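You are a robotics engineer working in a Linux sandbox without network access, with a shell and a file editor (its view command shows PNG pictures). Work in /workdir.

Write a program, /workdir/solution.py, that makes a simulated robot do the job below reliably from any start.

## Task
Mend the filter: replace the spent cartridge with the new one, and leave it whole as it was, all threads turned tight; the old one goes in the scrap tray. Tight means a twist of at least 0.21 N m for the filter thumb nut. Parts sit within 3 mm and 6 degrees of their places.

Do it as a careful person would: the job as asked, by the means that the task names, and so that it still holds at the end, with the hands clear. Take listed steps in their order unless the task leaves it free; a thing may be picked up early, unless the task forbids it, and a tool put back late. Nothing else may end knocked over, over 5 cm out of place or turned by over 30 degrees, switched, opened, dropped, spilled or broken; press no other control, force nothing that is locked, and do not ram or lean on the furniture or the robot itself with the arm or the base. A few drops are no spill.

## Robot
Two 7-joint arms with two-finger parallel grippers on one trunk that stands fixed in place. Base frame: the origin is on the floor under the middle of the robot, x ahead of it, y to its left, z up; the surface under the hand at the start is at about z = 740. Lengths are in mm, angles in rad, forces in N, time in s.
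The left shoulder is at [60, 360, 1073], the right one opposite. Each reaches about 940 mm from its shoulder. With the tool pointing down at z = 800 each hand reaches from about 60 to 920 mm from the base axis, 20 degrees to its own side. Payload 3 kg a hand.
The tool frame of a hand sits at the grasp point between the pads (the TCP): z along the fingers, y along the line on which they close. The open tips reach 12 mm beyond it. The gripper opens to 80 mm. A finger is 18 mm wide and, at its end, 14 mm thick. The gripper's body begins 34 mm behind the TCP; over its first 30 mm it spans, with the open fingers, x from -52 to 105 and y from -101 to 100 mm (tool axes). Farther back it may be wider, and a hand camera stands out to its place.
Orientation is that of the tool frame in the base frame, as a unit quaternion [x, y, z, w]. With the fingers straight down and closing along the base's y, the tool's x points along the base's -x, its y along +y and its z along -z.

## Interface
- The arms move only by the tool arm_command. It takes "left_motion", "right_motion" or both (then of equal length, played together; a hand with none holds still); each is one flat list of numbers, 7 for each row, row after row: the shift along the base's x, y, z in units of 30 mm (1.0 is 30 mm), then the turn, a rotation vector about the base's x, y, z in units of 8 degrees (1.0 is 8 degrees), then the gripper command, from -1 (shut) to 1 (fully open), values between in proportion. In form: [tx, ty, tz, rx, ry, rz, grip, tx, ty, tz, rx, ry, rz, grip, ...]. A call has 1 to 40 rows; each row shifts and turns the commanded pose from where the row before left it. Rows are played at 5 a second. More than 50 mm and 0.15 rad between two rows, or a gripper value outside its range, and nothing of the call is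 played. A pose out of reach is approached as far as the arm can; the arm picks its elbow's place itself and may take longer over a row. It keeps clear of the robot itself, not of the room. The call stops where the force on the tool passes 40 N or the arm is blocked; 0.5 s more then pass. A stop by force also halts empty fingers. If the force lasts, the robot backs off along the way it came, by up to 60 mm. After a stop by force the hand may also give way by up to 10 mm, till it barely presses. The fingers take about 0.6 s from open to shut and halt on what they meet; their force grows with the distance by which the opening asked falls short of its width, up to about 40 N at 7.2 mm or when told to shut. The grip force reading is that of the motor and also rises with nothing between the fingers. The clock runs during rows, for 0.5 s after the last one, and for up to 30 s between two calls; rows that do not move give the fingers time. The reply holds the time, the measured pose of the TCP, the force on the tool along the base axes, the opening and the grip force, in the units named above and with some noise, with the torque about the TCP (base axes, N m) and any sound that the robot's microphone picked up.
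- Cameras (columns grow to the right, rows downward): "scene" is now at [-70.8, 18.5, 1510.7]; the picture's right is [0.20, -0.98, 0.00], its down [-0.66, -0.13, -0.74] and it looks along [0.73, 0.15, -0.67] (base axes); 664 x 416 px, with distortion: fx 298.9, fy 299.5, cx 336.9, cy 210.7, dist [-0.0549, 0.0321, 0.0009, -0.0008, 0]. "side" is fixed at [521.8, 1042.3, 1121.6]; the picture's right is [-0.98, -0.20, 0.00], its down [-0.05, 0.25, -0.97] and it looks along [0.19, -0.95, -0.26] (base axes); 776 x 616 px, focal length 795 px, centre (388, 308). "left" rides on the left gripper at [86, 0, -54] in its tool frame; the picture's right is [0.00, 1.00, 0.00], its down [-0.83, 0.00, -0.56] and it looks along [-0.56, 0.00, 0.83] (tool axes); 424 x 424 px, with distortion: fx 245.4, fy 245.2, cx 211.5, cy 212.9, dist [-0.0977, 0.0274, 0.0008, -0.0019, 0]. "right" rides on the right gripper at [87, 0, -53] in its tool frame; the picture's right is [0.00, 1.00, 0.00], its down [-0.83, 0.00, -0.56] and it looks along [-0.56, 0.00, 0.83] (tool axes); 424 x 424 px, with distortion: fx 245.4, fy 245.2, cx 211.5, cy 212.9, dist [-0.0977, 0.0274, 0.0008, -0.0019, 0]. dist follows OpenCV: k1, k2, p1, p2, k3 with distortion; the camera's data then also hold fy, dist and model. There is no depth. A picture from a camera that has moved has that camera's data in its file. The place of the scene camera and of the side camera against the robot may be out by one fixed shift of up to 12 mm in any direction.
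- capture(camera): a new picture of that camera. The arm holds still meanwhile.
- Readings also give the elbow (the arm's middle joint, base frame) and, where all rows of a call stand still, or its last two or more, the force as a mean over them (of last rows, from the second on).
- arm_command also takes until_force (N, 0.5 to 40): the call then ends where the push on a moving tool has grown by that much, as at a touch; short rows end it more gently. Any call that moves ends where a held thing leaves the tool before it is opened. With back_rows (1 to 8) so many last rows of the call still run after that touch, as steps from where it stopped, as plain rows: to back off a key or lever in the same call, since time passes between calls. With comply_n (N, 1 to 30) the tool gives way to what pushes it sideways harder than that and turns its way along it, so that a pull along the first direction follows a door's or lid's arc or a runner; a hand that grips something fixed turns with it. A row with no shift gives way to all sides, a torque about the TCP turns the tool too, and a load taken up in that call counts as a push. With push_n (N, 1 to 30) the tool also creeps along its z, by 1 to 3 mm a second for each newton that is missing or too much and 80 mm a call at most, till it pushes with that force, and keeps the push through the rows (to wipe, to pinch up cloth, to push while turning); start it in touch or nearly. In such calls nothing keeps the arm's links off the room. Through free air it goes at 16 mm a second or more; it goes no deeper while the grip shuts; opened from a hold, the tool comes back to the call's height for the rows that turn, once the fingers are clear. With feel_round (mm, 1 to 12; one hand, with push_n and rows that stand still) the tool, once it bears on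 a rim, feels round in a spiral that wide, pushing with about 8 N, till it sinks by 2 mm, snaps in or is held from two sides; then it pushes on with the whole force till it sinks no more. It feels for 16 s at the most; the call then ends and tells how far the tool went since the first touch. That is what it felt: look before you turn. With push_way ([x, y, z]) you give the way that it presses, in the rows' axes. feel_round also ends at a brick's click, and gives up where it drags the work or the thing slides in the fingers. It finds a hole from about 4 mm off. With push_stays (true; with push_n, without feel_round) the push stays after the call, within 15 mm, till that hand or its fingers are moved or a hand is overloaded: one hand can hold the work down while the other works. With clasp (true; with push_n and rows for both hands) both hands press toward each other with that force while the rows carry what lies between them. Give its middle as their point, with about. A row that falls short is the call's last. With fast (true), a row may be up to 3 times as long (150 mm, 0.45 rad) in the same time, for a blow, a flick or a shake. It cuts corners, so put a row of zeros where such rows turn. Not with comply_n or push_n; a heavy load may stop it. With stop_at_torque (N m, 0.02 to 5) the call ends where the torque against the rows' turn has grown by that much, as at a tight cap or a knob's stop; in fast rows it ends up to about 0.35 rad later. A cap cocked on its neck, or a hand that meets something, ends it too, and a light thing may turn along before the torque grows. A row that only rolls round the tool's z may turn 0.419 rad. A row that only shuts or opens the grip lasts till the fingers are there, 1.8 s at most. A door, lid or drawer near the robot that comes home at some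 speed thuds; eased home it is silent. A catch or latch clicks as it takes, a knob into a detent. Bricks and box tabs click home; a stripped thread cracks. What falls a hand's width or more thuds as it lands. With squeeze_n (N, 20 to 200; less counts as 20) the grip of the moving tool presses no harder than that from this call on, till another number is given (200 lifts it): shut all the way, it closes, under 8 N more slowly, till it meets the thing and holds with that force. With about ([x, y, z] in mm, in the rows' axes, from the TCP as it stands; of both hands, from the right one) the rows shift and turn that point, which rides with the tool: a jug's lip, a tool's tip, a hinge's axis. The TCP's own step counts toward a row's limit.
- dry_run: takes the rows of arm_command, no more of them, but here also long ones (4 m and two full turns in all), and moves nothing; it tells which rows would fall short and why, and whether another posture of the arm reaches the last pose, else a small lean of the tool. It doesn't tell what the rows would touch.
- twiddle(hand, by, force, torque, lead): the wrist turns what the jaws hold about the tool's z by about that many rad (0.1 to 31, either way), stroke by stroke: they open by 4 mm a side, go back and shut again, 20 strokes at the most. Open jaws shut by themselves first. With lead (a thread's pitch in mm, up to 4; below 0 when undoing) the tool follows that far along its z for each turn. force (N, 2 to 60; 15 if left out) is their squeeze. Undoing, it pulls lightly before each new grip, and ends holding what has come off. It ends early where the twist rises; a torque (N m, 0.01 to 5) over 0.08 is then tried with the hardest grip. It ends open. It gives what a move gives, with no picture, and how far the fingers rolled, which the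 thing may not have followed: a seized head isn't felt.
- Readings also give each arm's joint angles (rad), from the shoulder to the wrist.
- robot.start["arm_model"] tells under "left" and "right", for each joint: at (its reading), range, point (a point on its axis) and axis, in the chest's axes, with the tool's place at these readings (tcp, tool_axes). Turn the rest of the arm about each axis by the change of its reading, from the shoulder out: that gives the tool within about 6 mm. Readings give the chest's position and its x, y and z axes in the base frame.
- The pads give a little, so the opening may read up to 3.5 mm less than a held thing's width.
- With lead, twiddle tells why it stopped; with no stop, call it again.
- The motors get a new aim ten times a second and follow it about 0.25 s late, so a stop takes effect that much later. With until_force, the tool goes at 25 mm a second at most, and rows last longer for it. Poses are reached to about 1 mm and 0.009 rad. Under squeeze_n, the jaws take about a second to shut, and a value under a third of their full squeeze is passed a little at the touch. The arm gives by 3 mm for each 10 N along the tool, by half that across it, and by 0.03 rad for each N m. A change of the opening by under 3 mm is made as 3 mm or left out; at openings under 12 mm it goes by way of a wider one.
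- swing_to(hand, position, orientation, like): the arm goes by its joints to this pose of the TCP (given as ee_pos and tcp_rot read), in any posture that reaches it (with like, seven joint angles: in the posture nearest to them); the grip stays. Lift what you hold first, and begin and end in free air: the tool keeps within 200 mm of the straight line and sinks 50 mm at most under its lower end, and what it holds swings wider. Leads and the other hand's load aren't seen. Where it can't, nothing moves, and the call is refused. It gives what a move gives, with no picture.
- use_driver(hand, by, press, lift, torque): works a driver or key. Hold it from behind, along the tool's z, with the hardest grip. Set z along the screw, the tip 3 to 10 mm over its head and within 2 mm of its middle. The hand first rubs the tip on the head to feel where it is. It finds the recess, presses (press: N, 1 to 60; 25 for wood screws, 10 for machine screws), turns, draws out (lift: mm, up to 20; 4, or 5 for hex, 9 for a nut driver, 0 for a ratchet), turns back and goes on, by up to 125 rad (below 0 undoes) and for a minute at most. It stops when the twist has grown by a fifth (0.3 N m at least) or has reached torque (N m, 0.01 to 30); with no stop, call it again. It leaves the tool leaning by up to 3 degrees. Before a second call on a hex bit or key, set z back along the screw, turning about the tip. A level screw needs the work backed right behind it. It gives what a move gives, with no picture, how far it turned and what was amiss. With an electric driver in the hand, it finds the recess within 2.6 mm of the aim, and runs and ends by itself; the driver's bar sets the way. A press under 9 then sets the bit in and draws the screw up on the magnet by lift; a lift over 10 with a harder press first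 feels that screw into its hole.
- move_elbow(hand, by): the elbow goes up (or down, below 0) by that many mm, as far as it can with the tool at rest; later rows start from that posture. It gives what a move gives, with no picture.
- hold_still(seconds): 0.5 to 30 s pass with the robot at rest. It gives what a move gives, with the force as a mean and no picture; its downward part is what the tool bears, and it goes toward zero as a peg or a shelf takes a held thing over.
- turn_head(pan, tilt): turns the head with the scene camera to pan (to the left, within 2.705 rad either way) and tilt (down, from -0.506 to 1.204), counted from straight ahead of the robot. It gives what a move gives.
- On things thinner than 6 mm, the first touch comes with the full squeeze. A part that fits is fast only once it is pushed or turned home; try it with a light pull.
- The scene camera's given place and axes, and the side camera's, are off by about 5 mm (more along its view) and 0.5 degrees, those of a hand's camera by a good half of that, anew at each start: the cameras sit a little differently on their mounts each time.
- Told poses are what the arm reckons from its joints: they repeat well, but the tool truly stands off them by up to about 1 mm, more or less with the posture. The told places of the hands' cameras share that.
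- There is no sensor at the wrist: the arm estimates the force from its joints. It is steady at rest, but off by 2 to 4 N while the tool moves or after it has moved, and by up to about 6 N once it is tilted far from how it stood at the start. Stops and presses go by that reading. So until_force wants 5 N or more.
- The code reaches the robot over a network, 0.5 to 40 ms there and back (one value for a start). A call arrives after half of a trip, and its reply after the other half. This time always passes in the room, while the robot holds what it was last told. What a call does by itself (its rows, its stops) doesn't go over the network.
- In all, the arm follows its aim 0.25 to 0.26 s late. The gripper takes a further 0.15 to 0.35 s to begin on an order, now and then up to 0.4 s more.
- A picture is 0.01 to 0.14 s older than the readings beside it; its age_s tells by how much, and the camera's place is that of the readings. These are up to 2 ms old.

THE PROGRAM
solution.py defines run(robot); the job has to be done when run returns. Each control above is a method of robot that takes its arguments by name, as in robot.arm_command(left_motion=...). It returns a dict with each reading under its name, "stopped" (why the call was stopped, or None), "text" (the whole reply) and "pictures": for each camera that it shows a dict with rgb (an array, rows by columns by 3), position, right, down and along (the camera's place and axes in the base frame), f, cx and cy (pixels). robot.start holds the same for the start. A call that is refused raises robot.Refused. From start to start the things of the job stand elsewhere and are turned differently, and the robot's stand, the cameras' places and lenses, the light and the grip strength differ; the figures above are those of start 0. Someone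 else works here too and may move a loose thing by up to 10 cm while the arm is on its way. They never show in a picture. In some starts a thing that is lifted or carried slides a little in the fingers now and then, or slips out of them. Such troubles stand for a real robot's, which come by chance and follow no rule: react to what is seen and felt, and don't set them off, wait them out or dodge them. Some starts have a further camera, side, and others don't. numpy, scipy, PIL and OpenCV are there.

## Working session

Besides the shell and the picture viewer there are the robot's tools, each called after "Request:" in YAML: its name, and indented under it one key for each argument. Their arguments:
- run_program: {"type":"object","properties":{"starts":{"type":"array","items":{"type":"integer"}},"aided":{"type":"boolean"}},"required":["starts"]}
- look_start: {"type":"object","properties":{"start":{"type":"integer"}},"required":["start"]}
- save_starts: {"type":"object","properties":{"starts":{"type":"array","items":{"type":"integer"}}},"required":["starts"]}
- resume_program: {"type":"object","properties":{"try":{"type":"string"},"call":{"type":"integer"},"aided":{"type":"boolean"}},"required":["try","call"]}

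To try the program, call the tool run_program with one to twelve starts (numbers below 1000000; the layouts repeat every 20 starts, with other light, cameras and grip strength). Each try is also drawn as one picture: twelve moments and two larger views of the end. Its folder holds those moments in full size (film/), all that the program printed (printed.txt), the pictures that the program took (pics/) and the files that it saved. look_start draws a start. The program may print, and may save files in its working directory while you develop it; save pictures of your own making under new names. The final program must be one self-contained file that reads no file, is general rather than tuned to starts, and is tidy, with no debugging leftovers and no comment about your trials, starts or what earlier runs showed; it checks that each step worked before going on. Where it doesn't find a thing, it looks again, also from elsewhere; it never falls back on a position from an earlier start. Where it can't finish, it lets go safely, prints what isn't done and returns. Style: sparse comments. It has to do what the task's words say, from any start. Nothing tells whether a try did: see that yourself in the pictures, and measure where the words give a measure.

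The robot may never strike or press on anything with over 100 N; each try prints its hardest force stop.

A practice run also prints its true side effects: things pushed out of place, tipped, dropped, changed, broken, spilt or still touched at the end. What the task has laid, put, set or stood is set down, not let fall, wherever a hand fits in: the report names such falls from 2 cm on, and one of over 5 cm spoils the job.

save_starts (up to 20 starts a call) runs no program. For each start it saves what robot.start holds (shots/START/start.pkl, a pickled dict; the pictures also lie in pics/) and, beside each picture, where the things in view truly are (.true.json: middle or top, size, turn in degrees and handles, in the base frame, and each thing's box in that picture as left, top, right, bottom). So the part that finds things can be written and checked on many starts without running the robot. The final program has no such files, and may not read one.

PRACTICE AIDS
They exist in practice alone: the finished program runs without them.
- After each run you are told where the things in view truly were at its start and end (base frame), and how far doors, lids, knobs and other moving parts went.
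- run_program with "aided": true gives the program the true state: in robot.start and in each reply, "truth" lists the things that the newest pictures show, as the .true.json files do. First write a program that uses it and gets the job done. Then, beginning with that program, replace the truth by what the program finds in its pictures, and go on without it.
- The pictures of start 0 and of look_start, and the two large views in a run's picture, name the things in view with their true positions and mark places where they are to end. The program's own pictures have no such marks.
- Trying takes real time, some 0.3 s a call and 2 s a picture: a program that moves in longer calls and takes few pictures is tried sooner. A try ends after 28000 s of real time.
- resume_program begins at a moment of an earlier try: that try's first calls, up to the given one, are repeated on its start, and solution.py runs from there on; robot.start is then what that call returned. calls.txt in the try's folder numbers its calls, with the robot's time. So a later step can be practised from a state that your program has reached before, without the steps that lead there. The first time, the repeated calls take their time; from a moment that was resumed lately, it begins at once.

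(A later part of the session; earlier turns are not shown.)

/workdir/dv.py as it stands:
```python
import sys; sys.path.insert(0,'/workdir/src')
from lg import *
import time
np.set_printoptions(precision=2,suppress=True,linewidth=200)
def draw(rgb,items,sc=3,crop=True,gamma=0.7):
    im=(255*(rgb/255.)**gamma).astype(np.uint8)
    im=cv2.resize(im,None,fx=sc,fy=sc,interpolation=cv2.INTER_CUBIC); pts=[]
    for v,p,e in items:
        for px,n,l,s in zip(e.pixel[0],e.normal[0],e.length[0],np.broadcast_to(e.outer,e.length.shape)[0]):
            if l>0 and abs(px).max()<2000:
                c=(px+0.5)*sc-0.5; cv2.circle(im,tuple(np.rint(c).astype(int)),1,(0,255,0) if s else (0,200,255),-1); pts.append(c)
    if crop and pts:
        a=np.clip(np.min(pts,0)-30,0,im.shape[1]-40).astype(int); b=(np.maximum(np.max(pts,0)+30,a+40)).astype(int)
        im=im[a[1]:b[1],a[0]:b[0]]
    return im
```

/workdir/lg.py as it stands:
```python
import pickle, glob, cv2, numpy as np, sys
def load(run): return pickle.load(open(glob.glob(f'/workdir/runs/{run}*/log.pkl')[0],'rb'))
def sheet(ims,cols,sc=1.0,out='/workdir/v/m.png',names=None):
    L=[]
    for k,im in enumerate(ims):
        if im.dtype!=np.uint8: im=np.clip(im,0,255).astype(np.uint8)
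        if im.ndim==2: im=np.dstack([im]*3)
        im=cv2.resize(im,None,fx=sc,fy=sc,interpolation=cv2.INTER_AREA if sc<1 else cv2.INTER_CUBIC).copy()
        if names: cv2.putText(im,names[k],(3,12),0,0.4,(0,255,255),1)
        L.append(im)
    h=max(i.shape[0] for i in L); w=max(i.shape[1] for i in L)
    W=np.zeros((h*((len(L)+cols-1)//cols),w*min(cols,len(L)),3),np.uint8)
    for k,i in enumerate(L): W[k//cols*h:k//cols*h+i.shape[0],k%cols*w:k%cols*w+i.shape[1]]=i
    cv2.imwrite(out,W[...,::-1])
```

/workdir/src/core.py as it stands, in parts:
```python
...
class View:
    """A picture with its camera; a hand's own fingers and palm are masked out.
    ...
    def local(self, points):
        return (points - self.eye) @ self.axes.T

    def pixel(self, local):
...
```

View /workdir/v/m.png

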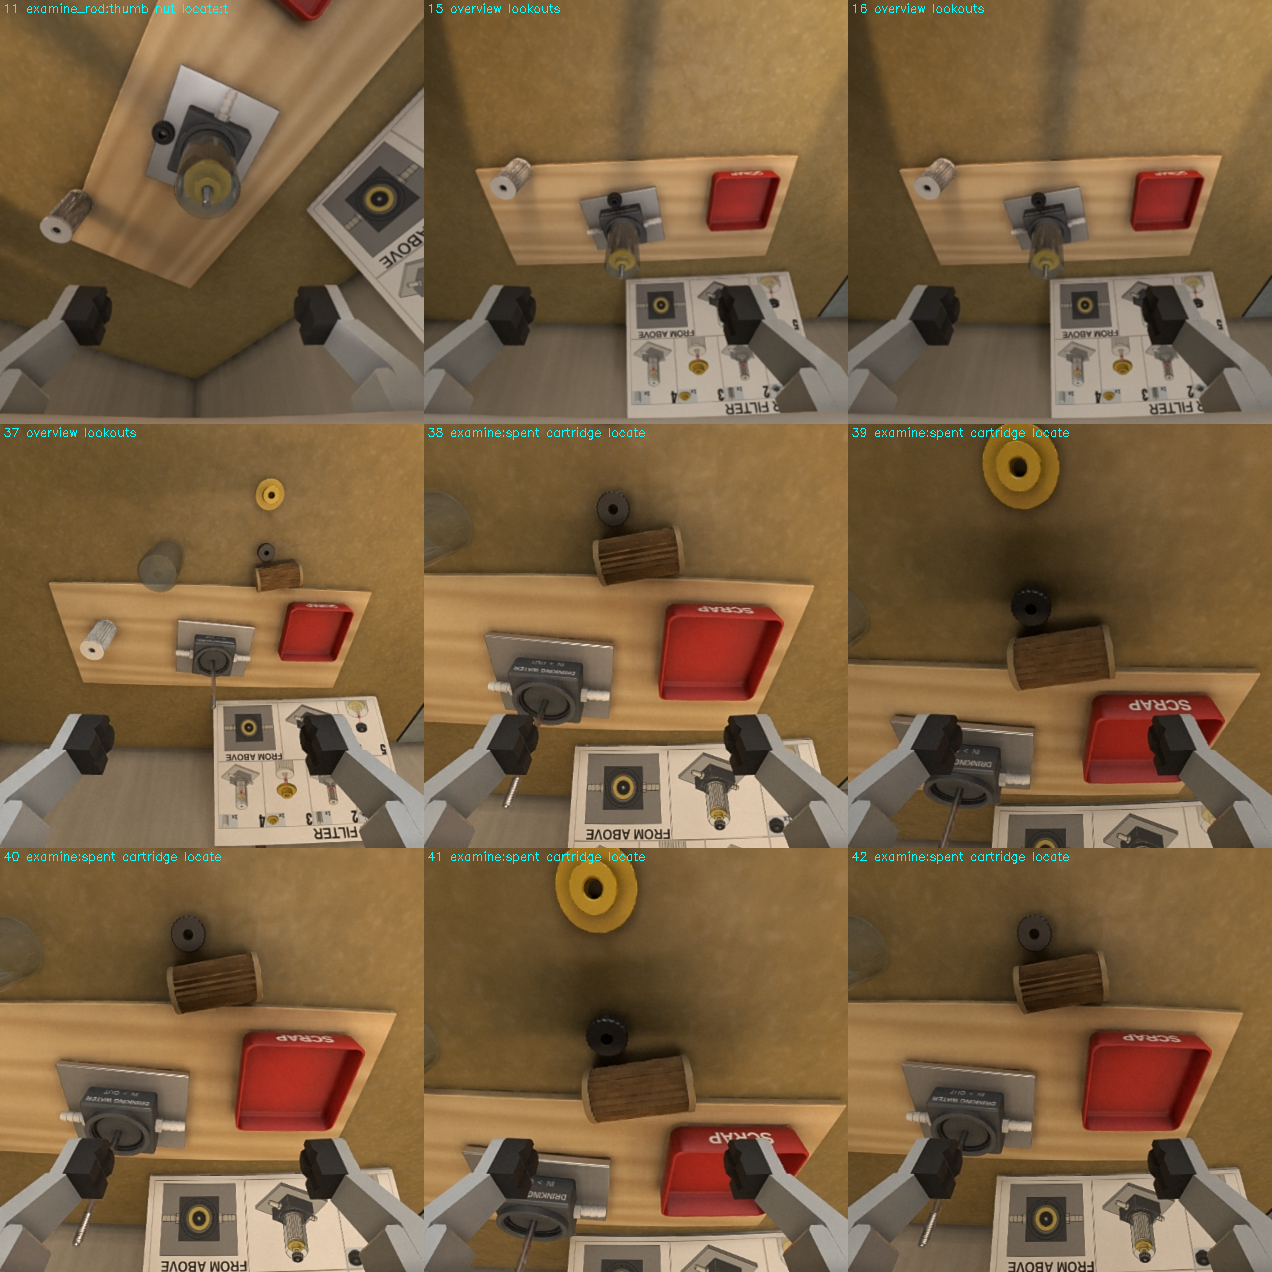

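```bash
cd /workdir && cat > t22.py <<'E'
from dv import *
from core import *
import json
ims=[];names=[]
for s in range(20):
    S=pickle.load(open(f'shots/{s}/start.pkl','rb')); pic=S['pictures']['scene']; v=View(pic)
    # top-down map
    X,Y=np.meshgrid(np.arange(1200,150,-5.),np.arange(1000,-850,-5.),indexing='ij')
    px=v.pixel(v.local(np.stack([X,Y,0*X+740],-1))).astype(np.float32)
    im=cv2.remap(pic['rgb'],px,None,cv2.INTER_LINEAR)
    for y in (0,400,600,-400): im[:,int((1000-y)/5)][::4]=255
    for x in (400,600,800): im[int((1200-x)/5)][::4]=255
    ims.append(im); names.append(str(s))
sheet(ims,4,1,names=names)
E
python t22.py
```

```text
(no output)
```

View /workdir/v/m.png

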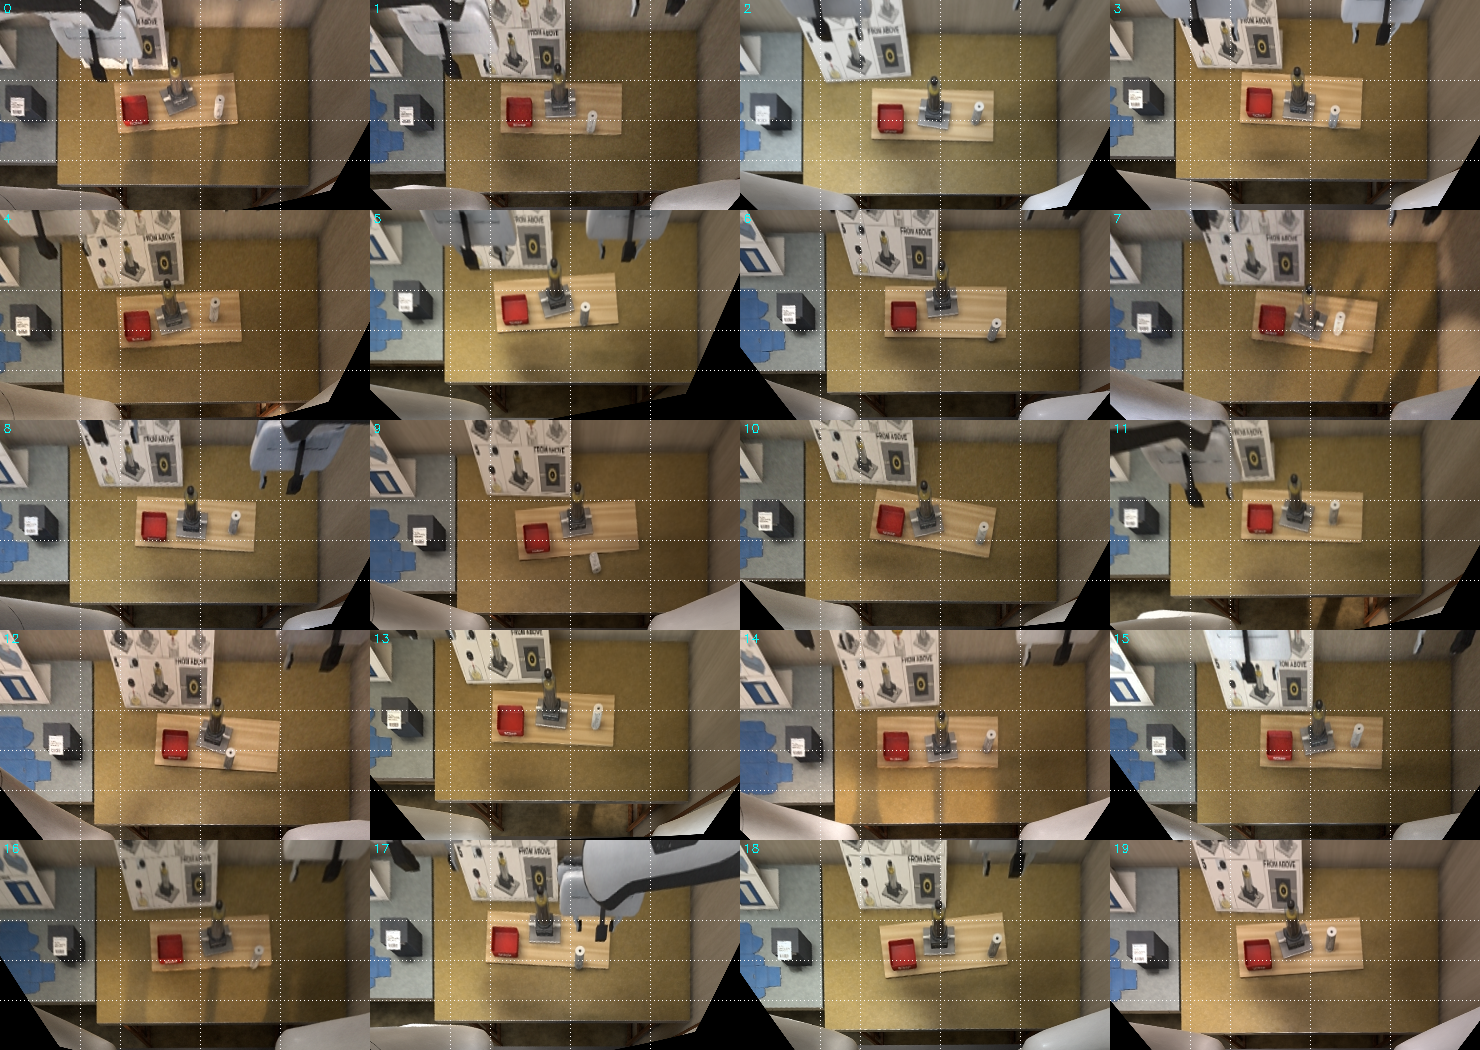

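```bash
cd /workdir && wc -l src/*.py && cat build.sh && cat src/core.py
```

```text
  184 src/arm.py
  513 src/core.py
   90 src/dev.py
  680 src/job.py
 1467 total
#!/bin/bash
cd /workdir
cat src/core.py src/arm.py src/job.py > final.py
if [ "$1" = final ]; then cp final.py solution.py; else cat final.py src/dev.py $1 > solution.py; fi
python -c "import solution"
"""Changes the cartridge of a water filter.

The thumb nut, the bowl and the pressure plate come off and are set aside, the spent cartridge goes
into the scrap tray, and the filter is built up again around the new one. Things are found by fitting
their outlines to the pictures. A pose is six numbers: a point and a direction. Units: mm and degrees.
"""
import copy
from collections import namedtuple

import cv2
import numpy as np
from scipy.spatial.transform import Rotation as Rot

UP = np.array([0.0, 0.0, 1.0])
TABLE, BOARD, TRAY_FLOOR, BASE, BLOCK, ROD_TOP = 740, 749, 753, 757, 791, 906


def unit(v):
    return v / np.maximum(np.linalg.norm(v, axis=-1, keepdims=True), 1e-9)


def heading(degrees):
    a = np.radians(degrees)
    return np.stack([np.cos(a), np.sin(a), 0 * a], -1)


def azimuth(v):
    return np.degrees(np.arctan2(v[1], v[0]))


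def apart(a, b):
    return np.hypot(a[..., 0] - b[..., 0], a[..., 1] - b[..., 1])


def lean_of(pose):
    return np.degrees(np.arccos(np.clip(unit(pose[3:])[2], -1, 1)))


# ---------------------------------------------------------------- pictures and outlines

def colour(light=0.0, blue=0.0, red=0.0):
    """Weights of the log colour channels; steps in such a mix don't depend on exposure or cast."""
    return tuple(light / 3 + blue * np.array([-0.6, -0.4, 1.0]) + red * np.array([1.0, -1.0, 0.0]))


GREY = colour(light=1)
Edges = namedtuple('Edges', 'pixel normal length outer')


class View:
    """A picture with its camera; a hand's own fingers and palm are masked out.

    In a signed view an outline has to differ from its surroundings the way that its colour says.
    """

    def __init__(self, pic, mount=(0,) * 6, opening=None, signed=True):
        self.told = np.array(pic['position'], float), np.array([pic['right'], pic['down'], pic['along']], float)
        self.focal = np.array([pic['f'], pic.get('fy', pic['f'])])
        self.centre = np.array([pic['cx'], pic['cy']])
        self.dist = np.array(pic.get('dist', [0.0] * 5), float)
        self.log = np.log(np.asarray(pic['rgb'], np.float32) + 10)
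        self.free = np.zeros(self.log.shape[:2], bool)
        self.free[2:-2, 2:-2] = True
        if opening is not None:
            rows, cols = np.indices(self.free.shape)
            self.free &= (rows < 380) & ((rows < 271) | (abs(cols - self.centre[0]) < 1.03 * opening - 7))
        self.taken = np.zeros_like(self.free)
        self.signed = signed
        self.cache = {}
        self.remount(mount)

    def less(self, things):
        """The same view, in which the outlines of these things count for nothing else."""
        mask = np.zeros(self.free.shape, np.uint8)
        for thing in things:
            pixel, normal, length, outer = (x[0] for x in thing.shape[0].edges(self, thing.pose[None]))
            along = normal[:, ::-1] * [-1, 1] * (np.minimum(length, 40)[:, None] / 2 + 1)
            cv2.polylines(mask, np.rint(np.stack([pixel - along, pixel + along], 1)[outer]).astype(np.int32), False, 1, 6)
        view = copy.copy(self)
        view.taken = mask > 0
        return view

    def share(self, thing):
        """How much of a thing's outline lies in the picture."""
        e = thing.shape[0].edges(self, thing.pose[None])
        return np.sum(e.length * self.free[self.index(e.pixel)]) / (np.sum(e.length) + 1e-6)

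    def remount(self, mount):
        eye, axes = self.told
        self.eye = eye + np.asarray(mount[:3]) @ axes
        self.axes = Rot.from_rotvec(mount[3:]).as_matrix() @ axes

    def local(self, points):
        return (points - self.eye) @ self.axes.T

    def pixel(self, local):
        depth = np.maximum(local[..., 2], 5)
        x, y = np.clip(local[..., 0] / depth, -2, 2), np.clip(local[..., 1] / depth, -2, 2)
        k1, k2, p1, p2 = self.dist[:4]
        r2 = x * x + y * y
        k = 1 + r2 * (k1 + k2 * r2)
        return np.stack([x * k + 2 * p1 * x * y + p2 * (r2 + 2 * x * x),
                         y * k + 2 * p2 * x * y + p1 * (r2 + 2 * y * y)], -1) * self.focal + self.centre

    def rays(self, pixels):
        flat = cv2.undistortPoints(((pixels - self.centre) / self.focal).reshape(-1, 1, 2), np.eye(3), self.dist)
        return np.c_[flat[:, 0], np.ones(len(flat))] @ self.axes

    def index(self, pixels):
        h, w = self.free.shape
        at = np.rint(pixels).astype(int)
        return np.clip(at[..., 1], 0, h - 1), np.clip(at[..., 0], 0, w - 1)

    def where(self, points):
        return self.index(self.pixel(self.local(points)))

    def shade(self, mix, blur):
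        if (mix, blur) not in self.cache:
            self.cache[mix, blur] = cv2.GaussianBlur(self.log @ np.float32(mix), (0, 0), blur)
        return self.cache[mix, blur]

    def slope(self, mix, blur):
        """Gradient of a colour mix, scaled so that a step peaks at its own height."""
        if (mix, blur, 'slope') not in self.cache:
            down, right = np.gradient(self.shade(mix, blur))
            self.cache[mix, blur, 'slope'] = np.dstack([right, down]) * np.float32(2.5 * np.hypot(blur, 1))
        return self.cache[mix, blur, 'slope']

    def edges(self, point, tangent, outward, shown, outer):
        """Projects short pieces of edge that are given in the camera's axes."""
        plane = np.cross(tangent, point)
        plane *= np.where(np.sum(plane * outward, -1, keepdims=True) < 0, -1, 1)
        size = np.hypot(plane[..., 0], plane[..., 1]) + 1e-9
        length = self.focal[0] * size / np.maximum(point[..., 2], 5) ** 2
        return Edges(self.pixel(point), plane[..., :2] / size[..., None], length * shown * np.where(outer, 1, 0.35),
                     outer)


class Turned:
    """Rims and flanks of a turned part at (centre, axis); its profile runs from bore to bore, foot first."""

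    def __init__(self, profile, mixes, contrast, opaque=True, blur=1.2):
        self.profile, self.mixes, self.contrast, self.opaque, self.blur = profile, mixes, contrast, opaque, blur
        self.screens = profile[1:-1] if opaque else []
        runs = np.diff(profile, axis=0)
        normals = np.degrees(np.arctan2(-runs[:, 0], runs[:, 1]))
        normals = np.r_[normals[0], normals, normals[-1]]
        rows = []
        for k, (r, z) in enumerate(profile):
            if normals[k + 1] >= normals[k]:
                n = int(np.clip(2 * r, 12, 36))
                rows += [(r, z, (i + 0.5) * 360 / n, *normals[k:k + 2], 0, 2 * np.pi * r / n) for i in range(n)]
            if abs(normals[k + 1]) < 1:
                n = int(np.clip(runs[k, 1] / 5, 2, 14))
                step = runs[k, 1] / n
                rows += [(r, z + (i + 0.5) * step, 0, 0, 0, side, step) for i in range(n) for side in (-1, 1)]
        self.r, self.z, angle, a, b, self.side, self.step = np.array(rows, float).T
        self.round, self.a, self.b = (heading(x).T[:2] for x in (angle, a, b))

    def edges(self, view, poses):
        centre, axis = view.local(poses[:, :3]), unit(poses[:, 3:]) @ view.axes.T
        height = -np.sum(centre * axis, 1, keepdims=True)
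        toward = -centre - height * axis
        away = np.linalg.norm(toward, axis=1, keepdims=True) + 1e-6
        frame = np.stack([toward / away, np.cross(axis, toward / away), axis], 1)
        flank = self.side != 0
        c = np.where(flank, np.minimum(self.r / away, 1), self.round[0])
        s = np.where(flank, self.side * np.sqrt(1 - c * c), self.round[1])
        a, b = (n[0] * (away * c - self.r) + n[1] * (height - self.z) > 0 for n in (self.a, self.b))
        outer = np.where(flank, away > self.r, a != b)
        shown = (outer | (a & b & ~flank & self.opaque)) & (self.r * view.focal[0] > 3.2 * np.hypot(away, height))
        for r, z in self.screens:
            t = (z - self.z) / (height - self.z + 1e-6)
            crosses = np.hypot(self.r * c * (1 - t) + t * away, self.r * s * (1 - t)) < r - 0.2
            shown &= ~(crosses & (t > 1e-3))
            outer &= ~(crosses & (t < -1e-3))

        def vector(out, around, along):
            return np.stack([out * c - around * s, out * s + around * c, along + 0 * c], -1) @ frame
        return view.edges(centre[:, None] + vector(self.r, 0, self.z), vector(0, self.step * ~flank, self.step * flank),
                          vector(self.a[0] + self.b[0], 0, self.a[1] + self.b[1]), shown, outer)


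class Slab:
    """Outline of a level box at (centre of its foot, direction of its length)."""

    def __init__(self, length, width, low, high, corner, mixes, contrast):
        self.mixes, self.contrast, self.blur = mixes, contrast, 1.2
        rows = []
        for turn, depth, span in ((0, length, width), (90, width, length), (180, length, width), (270, width, length)):
            out, along = heading(turn), heading(turn + 90)
            n = int(np.clip(span / 9, 8, 20))
            step = (span - 2 * corner) / n
            for k in np.arange(n) - (n - 1) / 2:
                rows += [(out * depth / 2 + along * k * step + z * UP, along * step, out, face)
                         for z, face in ((low, -UP), (high, UP))]
        self.elements = np.array(rows).transpose(1, 0, 2)

    def edges(self, view, poses):
        x = unit(poses[:, 3:] * [1, 1, 0])
        frame = np.stack([x, np.cross(UP, x), UP + 0 * x], 1) @ view.axes.T
        point, tangent, a, b = (e @ frame for e in self.elements)
        point = point + view.local(poses[:, :3])[:, None]
        outer = (np.sum(a * point, -1) < 0) != (np.sum(b * point, -1) < 0)
        return view.edges(point, tangent, a + b, outer, outer)


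def agreement(shape, view, poses, blur=0):
    """How well the picture bears out the shape at each pose: about 0 for clutter, 1 at best."""
    poses = np.atleast_2d(poses)
    if len(poses) > 600:
        return np.concatenate([agreement(shape, view, p, blur) for p in np.array_split(poses, len(poses) // 300)])
    total = seen = whole = 0
    for piece in shape:
        e = piece.edges(view, poses)
        at = view.index(e.pixel)
        slopes = [view.slope(mix, max(blur, piece.blur))[at] for mix in (GREY, *piece.mixes)]
        across = np.array([-np.einsum('...k,...k', g, e.normal) for g in slopes])
        power = np.array([np.einsum('...k,...k', g, g) for g in slopes])
        floor = np.array([0.1] + [piece.contrast] * len(piece.mixes))[:, None, None] ** 2
        aligned = (2 * across ** 2 - power) / (power + floor)
        rim = np.max((across * abs(across) / (power + floor))[1:] if view.signed else aligned, 0)
        match = np.where(e.outer, rim, aligned[0])
        total += np.sum(e.length * view.free[at] * np.where(view.taken[at], 0, match), 1)
        seen += np.sum(e.length * view.free[at], 1)
        whole += np.sum(e.length, 1)
    return total / np.maximum(seen, 0.75 * whole + 1e-6)


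def nearest_edges(view, piece, e, reach):
    """For each piece of edge, the distance along its normal to the picture's edge, and a weight."""
    pixel, normal, length, outer = (x[0] for x in e)
    steps = np.arange(-reach, reach + 0.1, 0.5)
    at = (pixel[:, None] + steps[:, None] * normal[:, None]).astype(np.float32)
    blur = max(piece.blur, 2 * (reach > 5))
    grey, *own = (-np.sum(cv2.remap(view.slope(mix, blur), at, None, cv2.INTER_LINEAR) * normal[:, None], -1)
                  for mix in (GREY, *piece.mixes))
    rim = np.max(own, 0) / piece.contrast
    if not view.signed:
        rim = np.maximum(np.max(np.abs(own), 0) / piece.contrast, abs(grey) / 0.2)
    strength = np.where(outer[:, None], rim, abs(grey) / 0.1)
    left, mid, right = strength[:, :-2], strength[:, 1:-1], strength[:, 2:]
    peaks = np.where((mid > left) & (mid >= right), mid * np.exp(-(steps[1:-1] / reach) ** 2), 0)
    best = np.arange(len(at)), peaks.argmax(1)
    left, mid, right = left[best], mid[best], right[best]
    offset = steps[1:-1][best[1]] + 0.25 * np.clip((right - left) / np.maximum(2 * mid - left - right, 1e-6), -1, 1)
    weight = np.minimum(length / 4, 1) * view.free[view.index(pixel)] * (peaks[best] > 0)
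    return offset, weight * mid * mid / (mid * mid + 1)


def settle(model, start, spread, reaches=(6, 4, 3, 2.5)):
    """Robust least squares of the edges that model(x) lists onto the pictures' edges.

    `spread` says how far each of x may stray from `start`.
    """
    start, spread = np.array(start, float), np.array(spread, float)
    x, loose = start.copy(), np.flatnonzero(spread)
    for reach in reaches:
        now = model(x)
        offset, weight = (np.concatenate(c) for c in zip(*(nearest_edges(*item, reach) for item in now)))
        slopes = np.zeros((len(offset), len(loose)))
        for column, k in enumerate(loose):
            nudged = model(x + np.eye(len(x))[k] * spread[k] / 1000)
            slopes[:, column] = 1000 * np.concatenate([np.sum((b.pixel - a.pixel) * a.normal, -1)[0]
                                                       for (_, _, a), (_, _, b) in zip(now, nudged)])
        step = np.zeros(len(loose))
        for scale in (reach / 1.5, reach / 2, reach / 3, reach / 3):
            w = weight / (1 + ((offset - slopes @ step) / scale) ** 2) ** 2
            step = np.linalg.solve(slopes.T @ (w[:, None] * slopes) + np.eye(len(loose)),
                                   slopes.T @ (w * offset) - (x - start)[loose] / spread[loose])
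        x[loose] += step * spread[loose]
    return x


def outline(shape, views, pose):
    return [(view, piece, piece.edges(view, pose[None])) for view in views for piece in shape]


Match = namedtuple('Match', 'score pose')
POSSIBLE, LIKELY, SURE = 0.35, 0.47, 0.6


def refine(thing, views, pose, spread, reaches=(6, 4, 3, 2.5)):
    pose = settle(lambda x: outline(thing.shape, views, x), pose, spread, reaches)
    pose[3:] = unit(pose[3:])
    return Match(np.mean([agreement(thing.shape, view, pose)[0] for view in views]), pose)


def best(matches):
    return max(matches, key=lambda m: m.score, default=Match(0.0, None))


# ---------------------------------------------------------------- the things of the job

class Fixture:
    """A box-like thing that stands level at a known height."""

    def __init__(self, name, shape, level, size, period, step):
        self.name, self.shape, self.levels, self.size = name, shape, [level], size
        self.stances = [(0, heading(np.arange(0, period, step)))]
        self.pose = None

    def spread(self, pose):
        return [10, 10, 0, 0.1, 0.1, 0]


class Part:
    """A turned part. `grips` is the TCP's height over its centre with the tool upright and at 45 degrees."""

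    levels = [TABLE, BOARD, TRAY_FLOOR, BASE, BLOCK]

    def __init__(self, name, shape, radius, height, seat, width, grips, tilt, leans):
        self.name, self.shape, self.size, self.radius, self.height = name, shape, radius, radius, height
        self.width, self.grips, self.tilt = width, grips, tilt
        self.profile = np.array(shape[0].profile, float)
        self.profile[:, 0] *= radius / self.profile[:, 0].max()
        self.seat = seat + height / 2
        self.two_ended = 180 not in leans
        self.stances = []
        for lean in leans:
            ways = heading(np.arange(0, 180 if self.two_ended else 360, 15.0) if 0 < lean < 180 else np.zeros(1))
            self.stances.append((self.rest(lean), ways * np.sin(np.radians(lean)) + UP * np.cos(np.radians(lean))))
        self.pose = None

    def obstacle(self):
        lean = lean_of(self.pose)
        top = self.pose[2] + self.rest(180 - lean)
        if not 10 < lean < 170:
            return column(self.pose, top, self.radius)
        length = self.height * np.sin(np.radians(lean)) + 2 * self.radius * abs(self.pose[5])
        return column(self.pose, top, 0, length, 2 * self.radius, unit(self.pose[3:5]))

    def points(self, pose):
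        across = unit(np.cross(pose[3:], [0.3, 0.9, 0.1]))
        ring = heading(np.arange(0, 360, 30.0))[:, :2] @ [across, np.cross(pose[3:], across)]
        return np.concatenate([pose[:3] + z * pose[3:] + r * ring for r, z in [*self.profile, self.profile[1] * [0.6, 1]]])

    def rest(self, lean):
        """Height of the centre over the lowest point."""
        return np.max(self.profile @ [np.sin(np.radians(lean)), -np.cos(np.radians(lean))])

    def spread(self, pose):
        turn = 0.3 * (abs(pose[5]) < 0.99)
        return [10, 10, 0, turn, turn, 0]


def make_things():
    blue = colour(blue=1)
    tube = [(5.5, -37.5), (20.8, -37.5), (20.8, 37.5), (5.5, 37.5)]
    board = Fixture('board', [Slab(600, 250, 0, 9, 0, [colour(light=0.7, blue=1)], 0.15)], TABLE, 55, 180, 4)
    head = Fixture('filter head', [Slab(150, 130, 0, 8.5, 0, [blue], 0.12),
                                   Slab(79, 79, 8.5, 40, 6, [colour(light=-1)], 0.25)], BOARD, 65, 180, 7.5)
    tray = Fixture('scrap tray', [Slab(120, 120, 0, 30, 10, [colour(red=1)], 0.25)], BOARD, 60, 90, 10)
    knob = Turned([(4, -8), (8, -8), (8, -1.5), (14.1, -1.5), (14.1, 7.6), (4, 7.6)], [colour(light=-0.7, blue=0.6)], 0.25)
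    glass = Turned([(5, -48.5), (27.2, -48.5), (27.2, 44), (24.5, 48.5), (5, 48.5)], [blue], 0.08, False, 2.5)
    hole = Turned([(0, 47.9), (5, 47.9), (5, 48.1), (0, 48.1)], [colour(blue=-1)], 0.05, False)
    disc = Turned([(4.5, -8), (22.1, -8), (22.1, -3), (12, -3), (12, 8), (4.5, 8)], [colour(blue=-1)], 0.25)
    brown = Turned(tube, [colour(light=-0.3, red=2), colour(red=-0.5)], 0.12)
    white = Turned(tube, [blue, colour(light=0.3)], 0.12)
    nut = Part('thumb nut', [knob], radius=14.3, height=16, seat=888, width=28.5,
               grips=(6.5, 9.5), tilt=0, leans=(0, 45, 90, 180))
    bowl = Part('bowl', [glass, hole, hole], radius=29, height=97, seat=BLOCK, width=58,
                grips=(36.5, 29.5), tilt=0, leans=(0, 90, 180))
    plate = Part('pressure plate', [disc], radius=22, height=16, seat=866, width=24,
                 grips=(12, 15), tilt=0, leans=(0, 90, 135, 180))
    spent, new = (Part(name, [shape], radius=21, height=75, seat=BLOCK, width=42, grips=(23.5, 23.5), tilt=45, leans=(0, 90))
                  for name, shape in (('spent cartridge', brown), ('new cartridge', white)))
    return board, head, tray, nut, bowl, plate, spent, new


def column(at, top, radius=0.0, length=0.0, width=0.0, way=(1.0, 0.0)):
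    """An obstacle: a rounded rectangle that reaches up to `top`."""
    return [at[0], at[1], way[0], way[1], length / 2, width / 2, radius, top]


def gaps(points, columns):
    x, y, c, s, length, width, radius, _ = np.asarray(columns, float).T
    dx, dy = points[:, :1] - x, points[:, 1:2] - y
    return np.hypot(np.maximum(abs(dx * c + dy * s) - length, 0), np.maximum(abs(dy * c - dx * s) - width, 0)) - radius


class Bench:
    """What is known of where everything is."""

    def __init__(self):
        self.board, self.head, self.tray, *self.parts = make_things()
        self.nut, self.bowl, self.plate, self.spent, self.new = self.parts
        self.stack = [self.spent, self.plate, self.bowl, self.nut]

    def loose(self):
        return [part for part in self.parts if part.pose is not None and part not in self.stack]

    def seated(self, part):
        return np.r_[self.head.pose[:2], part.seat, UP]

    def put_head(self, pose):
        for part in self.stack:
            if part.pose is None:
                part.pose = np.r_[pose[:2], part.seat, UP]
            else:
                part.pose[:2] += pose[:2] - self.head.pose[:2]
        self.head.pose = pose

    def place(self, back, left, z=TABLE):
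        """A point given from the board's middle: away from the robot, and to its left."""
        along = self.board.pose[3:] * np.sign(self.board.pose[4])
        return np.r_[self.board.pose[:2], z] + back * np.cross(along, UP) + left * along

    def surfaces(self):
        """Table, board, filter head, tray floor, and the leaflet's stand behind the board."""
        if self.board.pose is None:
            return [column((600, 0), TABLE, length=800, width=1200)]
        way, head = self.board.pose[3:], self.head.pose
        found = [column(self.place(0, -40), TABLE, 0, 1280, 800, way), column(self.board.pose, BOARD, 0, 600, 250, way),
                 column(head, BASE, 0, 150, 130, head[3:]), column(head, BLOCK, 0, 80, 80, head[3:]),
                 column(self.place(275, 250), 880, 0, 620, 240, way)]
        if self.tray.pose is not None:
            found.append(column(self.tray.pose, TRAY_FLOOR, 0, 116, 116, self.tray.pose[3:]))
        return found

    def obstacles(self, without=None):
        found = self.surfaces() + [column((0, 0), TABLE, 3000)]
        if self.board.pose is not None:
            way, head = self.board.pose[3:], self.head.pose
            found += [column(head, 783, 0, 152, 16, head[3:]), column(head, 797, 37), column(head, ROD_TOP, 4),
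                      column(self.place(300, 250), 1010, 0, 620, 200, way),
                      column(self.place(0, -760), 2000, 0, 200, 2000, way)]
        if self.tray.pose is not None:
            for out in heading(azimuth(self.tray.pose[3:]) + np.arange(0, 360, 90)):
                found.append(column(self.tray.pose[:3] + 58.5 * out, BOARD + 30, 0, 3, 120, out))
        return np.array(found + [p.obstacle() for p in self.parts if p.pose is not None and p is not without])

    def floor(self, points):
        columns = np.array(self.surfaces())
        return np.max(np.where(gaps(np.atleast_2d(points), columns) <= 0, columns[:, -1], 0), 1)

    def rise(self, points, beside, above, without=None):
        """How far these points have to go up to be clear of everything; below 0 if they have room to spare."""
        columns = self.obstacles(without)
        return np.max(np.where(gaps(points, columns) < beside, columns[:, -1] + above - points[:, 2:], -1000))

    def propped(self, part, pose):
        """Whether a part could stay in this odd pose: something has to hold it up, and it can't sink in."""
        points, columns = part.points(pose), self.obstacles(part)
        lowest = self.floor(points).min()
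        near = columns[np.any(gaps(points, columns) < 4, 0), -1]
        return near.max() > lowest > 0 and points[:, 2].min() > lowest - 3

    def in_tray(self, part):
        inside = column(self.tray.pose, 0, 0, 90, 90, self.tray.pose[3:])
        low = part.pose[2] - part.rest(lean_of(part.pose)) < TRAY_FLOOR + 6
        return low and gaps(part.pose[None], [inside])[0, 0] <= 0

    def unexplained(self, view, thing):
        known = [t for t in (self.head, self.tray, *self.loose()) if t.pose is not None and t is not thing]
        return view.less(known) if thing in self.parts else view

    def search(self, thing, view, near=None, radius=150):
        """The best matches of a thing at rest in a picture, two for each way in which it can lie."""
        view = self.unexplained(view, thing)
        middle = np.r_[near[:2], TABLE + 25] if near is not None else view.eye + view.axes[2] * (
            view.eye[2] - TABLE) / max(-view.axes[2, 2], 0.5)
        size = thing.size * view.focal[0] / np.linalg.norm(view.eye - middle)
        blur = min((1.2, 2, 3, 4.5, 6), key=lambda b: abs(b - 0.2 * size))
        piece = thing.shape[0]
        stands_out = np.max([view.shade(mix, round(size / 2.5, 1)) - view.shade(mix, round(min(2.5 * size, 70)))
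                             for mix in piece.mixes], 0)
        stride = int(np.ceil(1.2 * blur))
        likely = (stands_out > 0.25 * piece.contrast) | (thing is self.board)
        pixels = stride * np.argwhere((view.free & likely)[::stride, ::stride])
        if not len(pixels):
            return []
        rays = view.rays(pixels[np.argsort(-stands_out[tuple(pixels.T)])][:, ::-1].astype(float))
        rays = rays[rays[:, 2] < -0.2]
        levels, rays = np.tile(thing.levels, len(rays)), np.repeat(rays, len(thing.levels), 0)
        matches = []
        for height, ways in thing.stances:
            points = view.eye + rays * ((levels + height - view.eye[2]) / rays[:, 2])[:, None]
            floor = self.floor(points)
            valid = floor == levels if thing in self.parts else (floor > 0) & (floor <= BLOCK)
            if near is not None:
                valid &= apart(points, near) < radius
            points = points[valid][:60000 // len(ways)]
            if not len(points):
                continue
            poses = np.c_[np.repeat(points, len(ways), 0), np.tile(ways, (len(points), 1))]
            scores = agreement(thing.shape, view, poses, blur)
            for _ in range(2):
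                pose = poses[scores.argmax()]
                matches.append(refine(thing, [view], pose, thing.spread(pose), (2 * blur + 2, blur + 3, 4, 3, 2.5)))
                scores[apart(poses, pose) < 0.7 * thing.size] = -1
        return sorted(matches, key=lambda m: -m.score)

    def track(self, thing, view, tolerance):
        """Checks a thing against a picture and follows it if it has moved. False if it isn't seen there."""
        match = refine(thing, [self.unexplained(view, thing)], thing.pose, thing.spread(thing.pose))
        if match.score < SURE:
            moved = best(self.search(thing, view, thing.pose))
            if moved.score > max(LIKELY, match.score + 0.12):
                match = moved
        if match.score < LIKELY:
            return False
        if apart(match.pose, thing.pose) > tolerance or abs(match.pose[3:] @ thing.pose[3:]) < 0.99:
            if thing is self.head:
                self.put_head(match.pose)
            else:
                thing.pose = match.pose
        return True

    def refresh(self, view):
        for thing in (self.head, self.tray, *self.loose()):
            if view.share(thing) > 0.7:
                self.track(thing, view, 4)
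```

```bash
cd /workdir && cat src/arm.py
```

```text
# ---------------------------------------------------------------- the arms

class Setback(Exception):
    """A step went wrong in a way that another attempt may mend."""


class Slip(Setback):
    def __init__(self, part):
        super().__init__(f'the {part.name} slipped out')
        self.part = part


class Stuck(Exception):
    """The job can't be finished."""


def orientation(yaw, tilt, bank=0):
    """The tool points down, turned by yaw; a tilt swings its tips ahead and its camera down, a bank to the left."""
    return Rot.from_euler('XZY', [bank, yaw, -tilt], degrees=True) * Rot.from_quat([0, 1, 0, 0])


def turned(turn, pose, shift=0):
    return np.r_[turn.apply(pose[:3]) + shift, turn.apply(pose[3:])]


def hand_points(opening):
    """Points on the fingers, the gripper's body, its camera and the wrist, in the tool frame."""
    body = [(x, y, -34 - 0.25 * abs(x)) for x in np.linspace(-52, 52, 11) for y in np.linspace(-101, 101, 21)]
    sides = [(x, y, z) for x in (-52, 52) for y in np.linspace(-101, 101, 17) for z in (-62, -80, -100)]
    camera = [(x, y, z) for x, z in ((66, -38), (80, -34), (93, -34), (105, -34), (108, -52), (112, -70), (95, -88))
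              for y in (-22, -8, 8, 22)]
    fingers = [(x, side * (opening / 2 + y), z) for side in (-1, 1) for x in (-9, 0, 9)
               for y, z in ((0, 12), (7, 12), (14, 12), (0, -5), (15, -8), (23, -19), (32, -30))]
    wrist = [(*58 * way[:2], z) for way in heading(np.arange(0, 360, 20)) for z in (-125, -160, -200, -240, -280)]
    return np.array(body + sides + camera + fingers + wrist)


class Arm:
    """One arm. Rows are relative, so it keeps the pose that was last asked for."""

    CAMERA = np.array([86.0, 0.0, -54.0])

    def __init__(self, robot, side):
        self.robot, self.side = robot, side
        self.sign = 1 if side == 'left' else -1
        self.shoulder = np.array([60.0, 360.0 * self.sign, 1073.0])
        self.opening = 80.0
        self.mount = None
        self.part = self.hold = None
        self.slid = 0.0
        self.adopt(robot.start)

    def reading(self, name):
        return np.array(self.reply[f'{self.side}_{name}'], float)

    def adopt(self, reply):
        self.reply = reply
        self.at, self.turn = self.reading('ee_pos'), Rot.from_quat(self.reading('tcp_rot'))
        _, across, along = self.turn.as_matrix().T
        wound = self.bearing(self.at) + self.sign * np.degrees(self.reading('joint angles')[6])
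        yaw = wound + (azimuth(across) - 90 - wound + 180) % 360 - 180
        self.angles = np.array([yaw, np.degrees(np.arctan2(along @ heading(yaw), -along[2]))])

    def bearing(self, point):
        return azimuth(point[:2] - self.shoulder[:2])

    def windings(self, point, yaw):
        """The ways to write this yaw that the last joint can turn to."""
        return [y for y in (yaw - 360, yaw, yaw + 360) if -198 < self.sign * (y - self.bearing(point)) < 110]

    def spans(self, point, angles, spare=0):
        along = orientation(*angles).apply(UP)
        flange = point[:3] - 207 * along - self.shoulder
        return np.hypot(np.linalg.norm(np.cross(flange, along)) - 88, flange @ along) < 710 - spare

    def points(self, at, angles, opening=None, loaded=True):
        points = hand_points(self.opening if opening is None else opening)
        if loaded and self.part:
            points = np.r_[points, self.part.points(self.hold)]
        return orientation(*angles).apply(points) + at

    def rows(self, path, step, degrees=8):
        rows, at, turn = [], self.at, self.turn
        for point, angles in path:
            shift, spin = point - at, (orientation(*angles) * turn.inv()).as_rotvec(degrees=True)
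            n = int(np.ceil(max(np.linalg.norm(shift) / step, np.linalg.norm(spin) / degrees, 1)))
            rows += [[*shift / 30 / n, *spin / 8 / n]] * n
            at, turn = point, orientation(*angles)
        return rows

    def motion(self, rows):
        return {f'{self.side}_motion': [float(x) for row in rows for x in (*row, self.opening / 40 - 1)]}

    def reaches(self, path):
        """Whether the arm can go through these poses one after the other."""
        if not all(self.spans(*pose) for pose in path):
            return False
        steps = []
        for (a, turn_a), (b, turn_b) in zip([(self.at, self.angles), *path], path):
            n = int(np.max(np.abs(np.subtract(turn_b, turn_a))) // 35) + 1
            steps += zip(np.linspace(a, b, n + 1)[1:], np.linspace(turn_a, turn_b, n + 1)[1:])
        try:
            return 'every row is in reach' in self.robot.dry_run(**self.motion(self.rows(steps, 2000, 90)))['text']
        except self.robot.Refused:
            return False

    def send(self, rows, **options):
        """Plays rows; True if a touch or a feel ended them."""
        for first in range(0, len(rows), 40):
            self.reply = self.robot.arm_command(**self.motion(rows[first:first + 40]), **options)
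            stopped = self.reply['stopped']
            if self.part and (self.reading('gripper_width') < 8 or 'left the tool' in (stopped or '')):
                self.adopt(self.reply)
                lost, self.part = self.part, None
                raise Slip(lost)
            if stopped:
                self.adopt(self.reply)
                if 'feel_round' in options or 'as was asked' in stopped:
                    return True
                raise Setback(stopped)
        return False

    def follow(self, path, step=30, **options):
        """Goes through (point, angles) poses; True if a touch ended it."""
        goal, angles = path[-1]
        far = np.linalg.norm(goal - self.at) > 3
        if self.send(self.rows(path, step), **options):
            return True
        self.adopt(self.reply)
        slack = (self.turn * orientation(*angles).inv()).as_rotvec()
        if np.linalg.norm(self.at - goal) > 4 or np.linalg.norm(slack) > 0.05:
            raise Setback(f'the {self.side} arm fell short')
        self.at = goal + 0.5 * far * (self.at - goal)
        self.turn = Rot.from_rotvec(0.5 * far * slack) * orientation(*angles)
        self.angles = np.array(angles, float)
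        return False

    def unbank(self, clear, upright):
        """Draws a level hand back and points it down again, even if its load slips meanwhile."""
        try:
            self.follow([clear, upright], 25)
        except Slip:
            self.follow([upright], 25)
        self.angles = self.angles[:2]

    def lift(self, by, step=15):
        self.follow([(self.at + by * UP, self.angles)], step)

    def lower(self, goal, step):
        """Goes down to the goal or to a touch, which it tries twice; returns how far it stayed above the goal."""
        touched = np.inf
        while self.follow([(goal, self.angles)], step, until_force=7):
            above = self.at[2] - goal[2]
            if above < 1 or touched - above < 1.5:
                return above
            touched = above
            self.lift(2.5)
            step = min(step, 1.5)
        return 0.0

    def jaws(self, opening, squeeze=40):
        if opening:
            self.part = self.hold = None
        self.opening = opening
        self.send([[0] * 6], squeeze_n=squeeze)
        return self.reading('gripper_width')

    def grasp(self, part):
        """Notes that the shut fingers hold this part."""
        self.part, self.slid = part, 0.0
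        self.hold = turned(self.turn.inv(), part.pose - np.r_[self.at, 0, 0, 0]) * [1, 0, 1, 1, 0, 1]
        self.hold[3:] = unit(self.hold[3:])

    def twiddle(self, **options):
        self.adopt(self.robot.twiddle(hand=self.side, **options))
        self.opening = float(self.reading('gripper_width'))
        return self.reply['stopped']

    def look(self, close=False):
        """A picture; what is close lies in the hand's shade, where its colour can't be trusted."""
        pic = self.robot.capture(camera=self.side)['pictures'][self.side]
        return View(pic, np.zeros(6) if self.mount is None else self.mount, self.reading('gripper_width'), not close)
```

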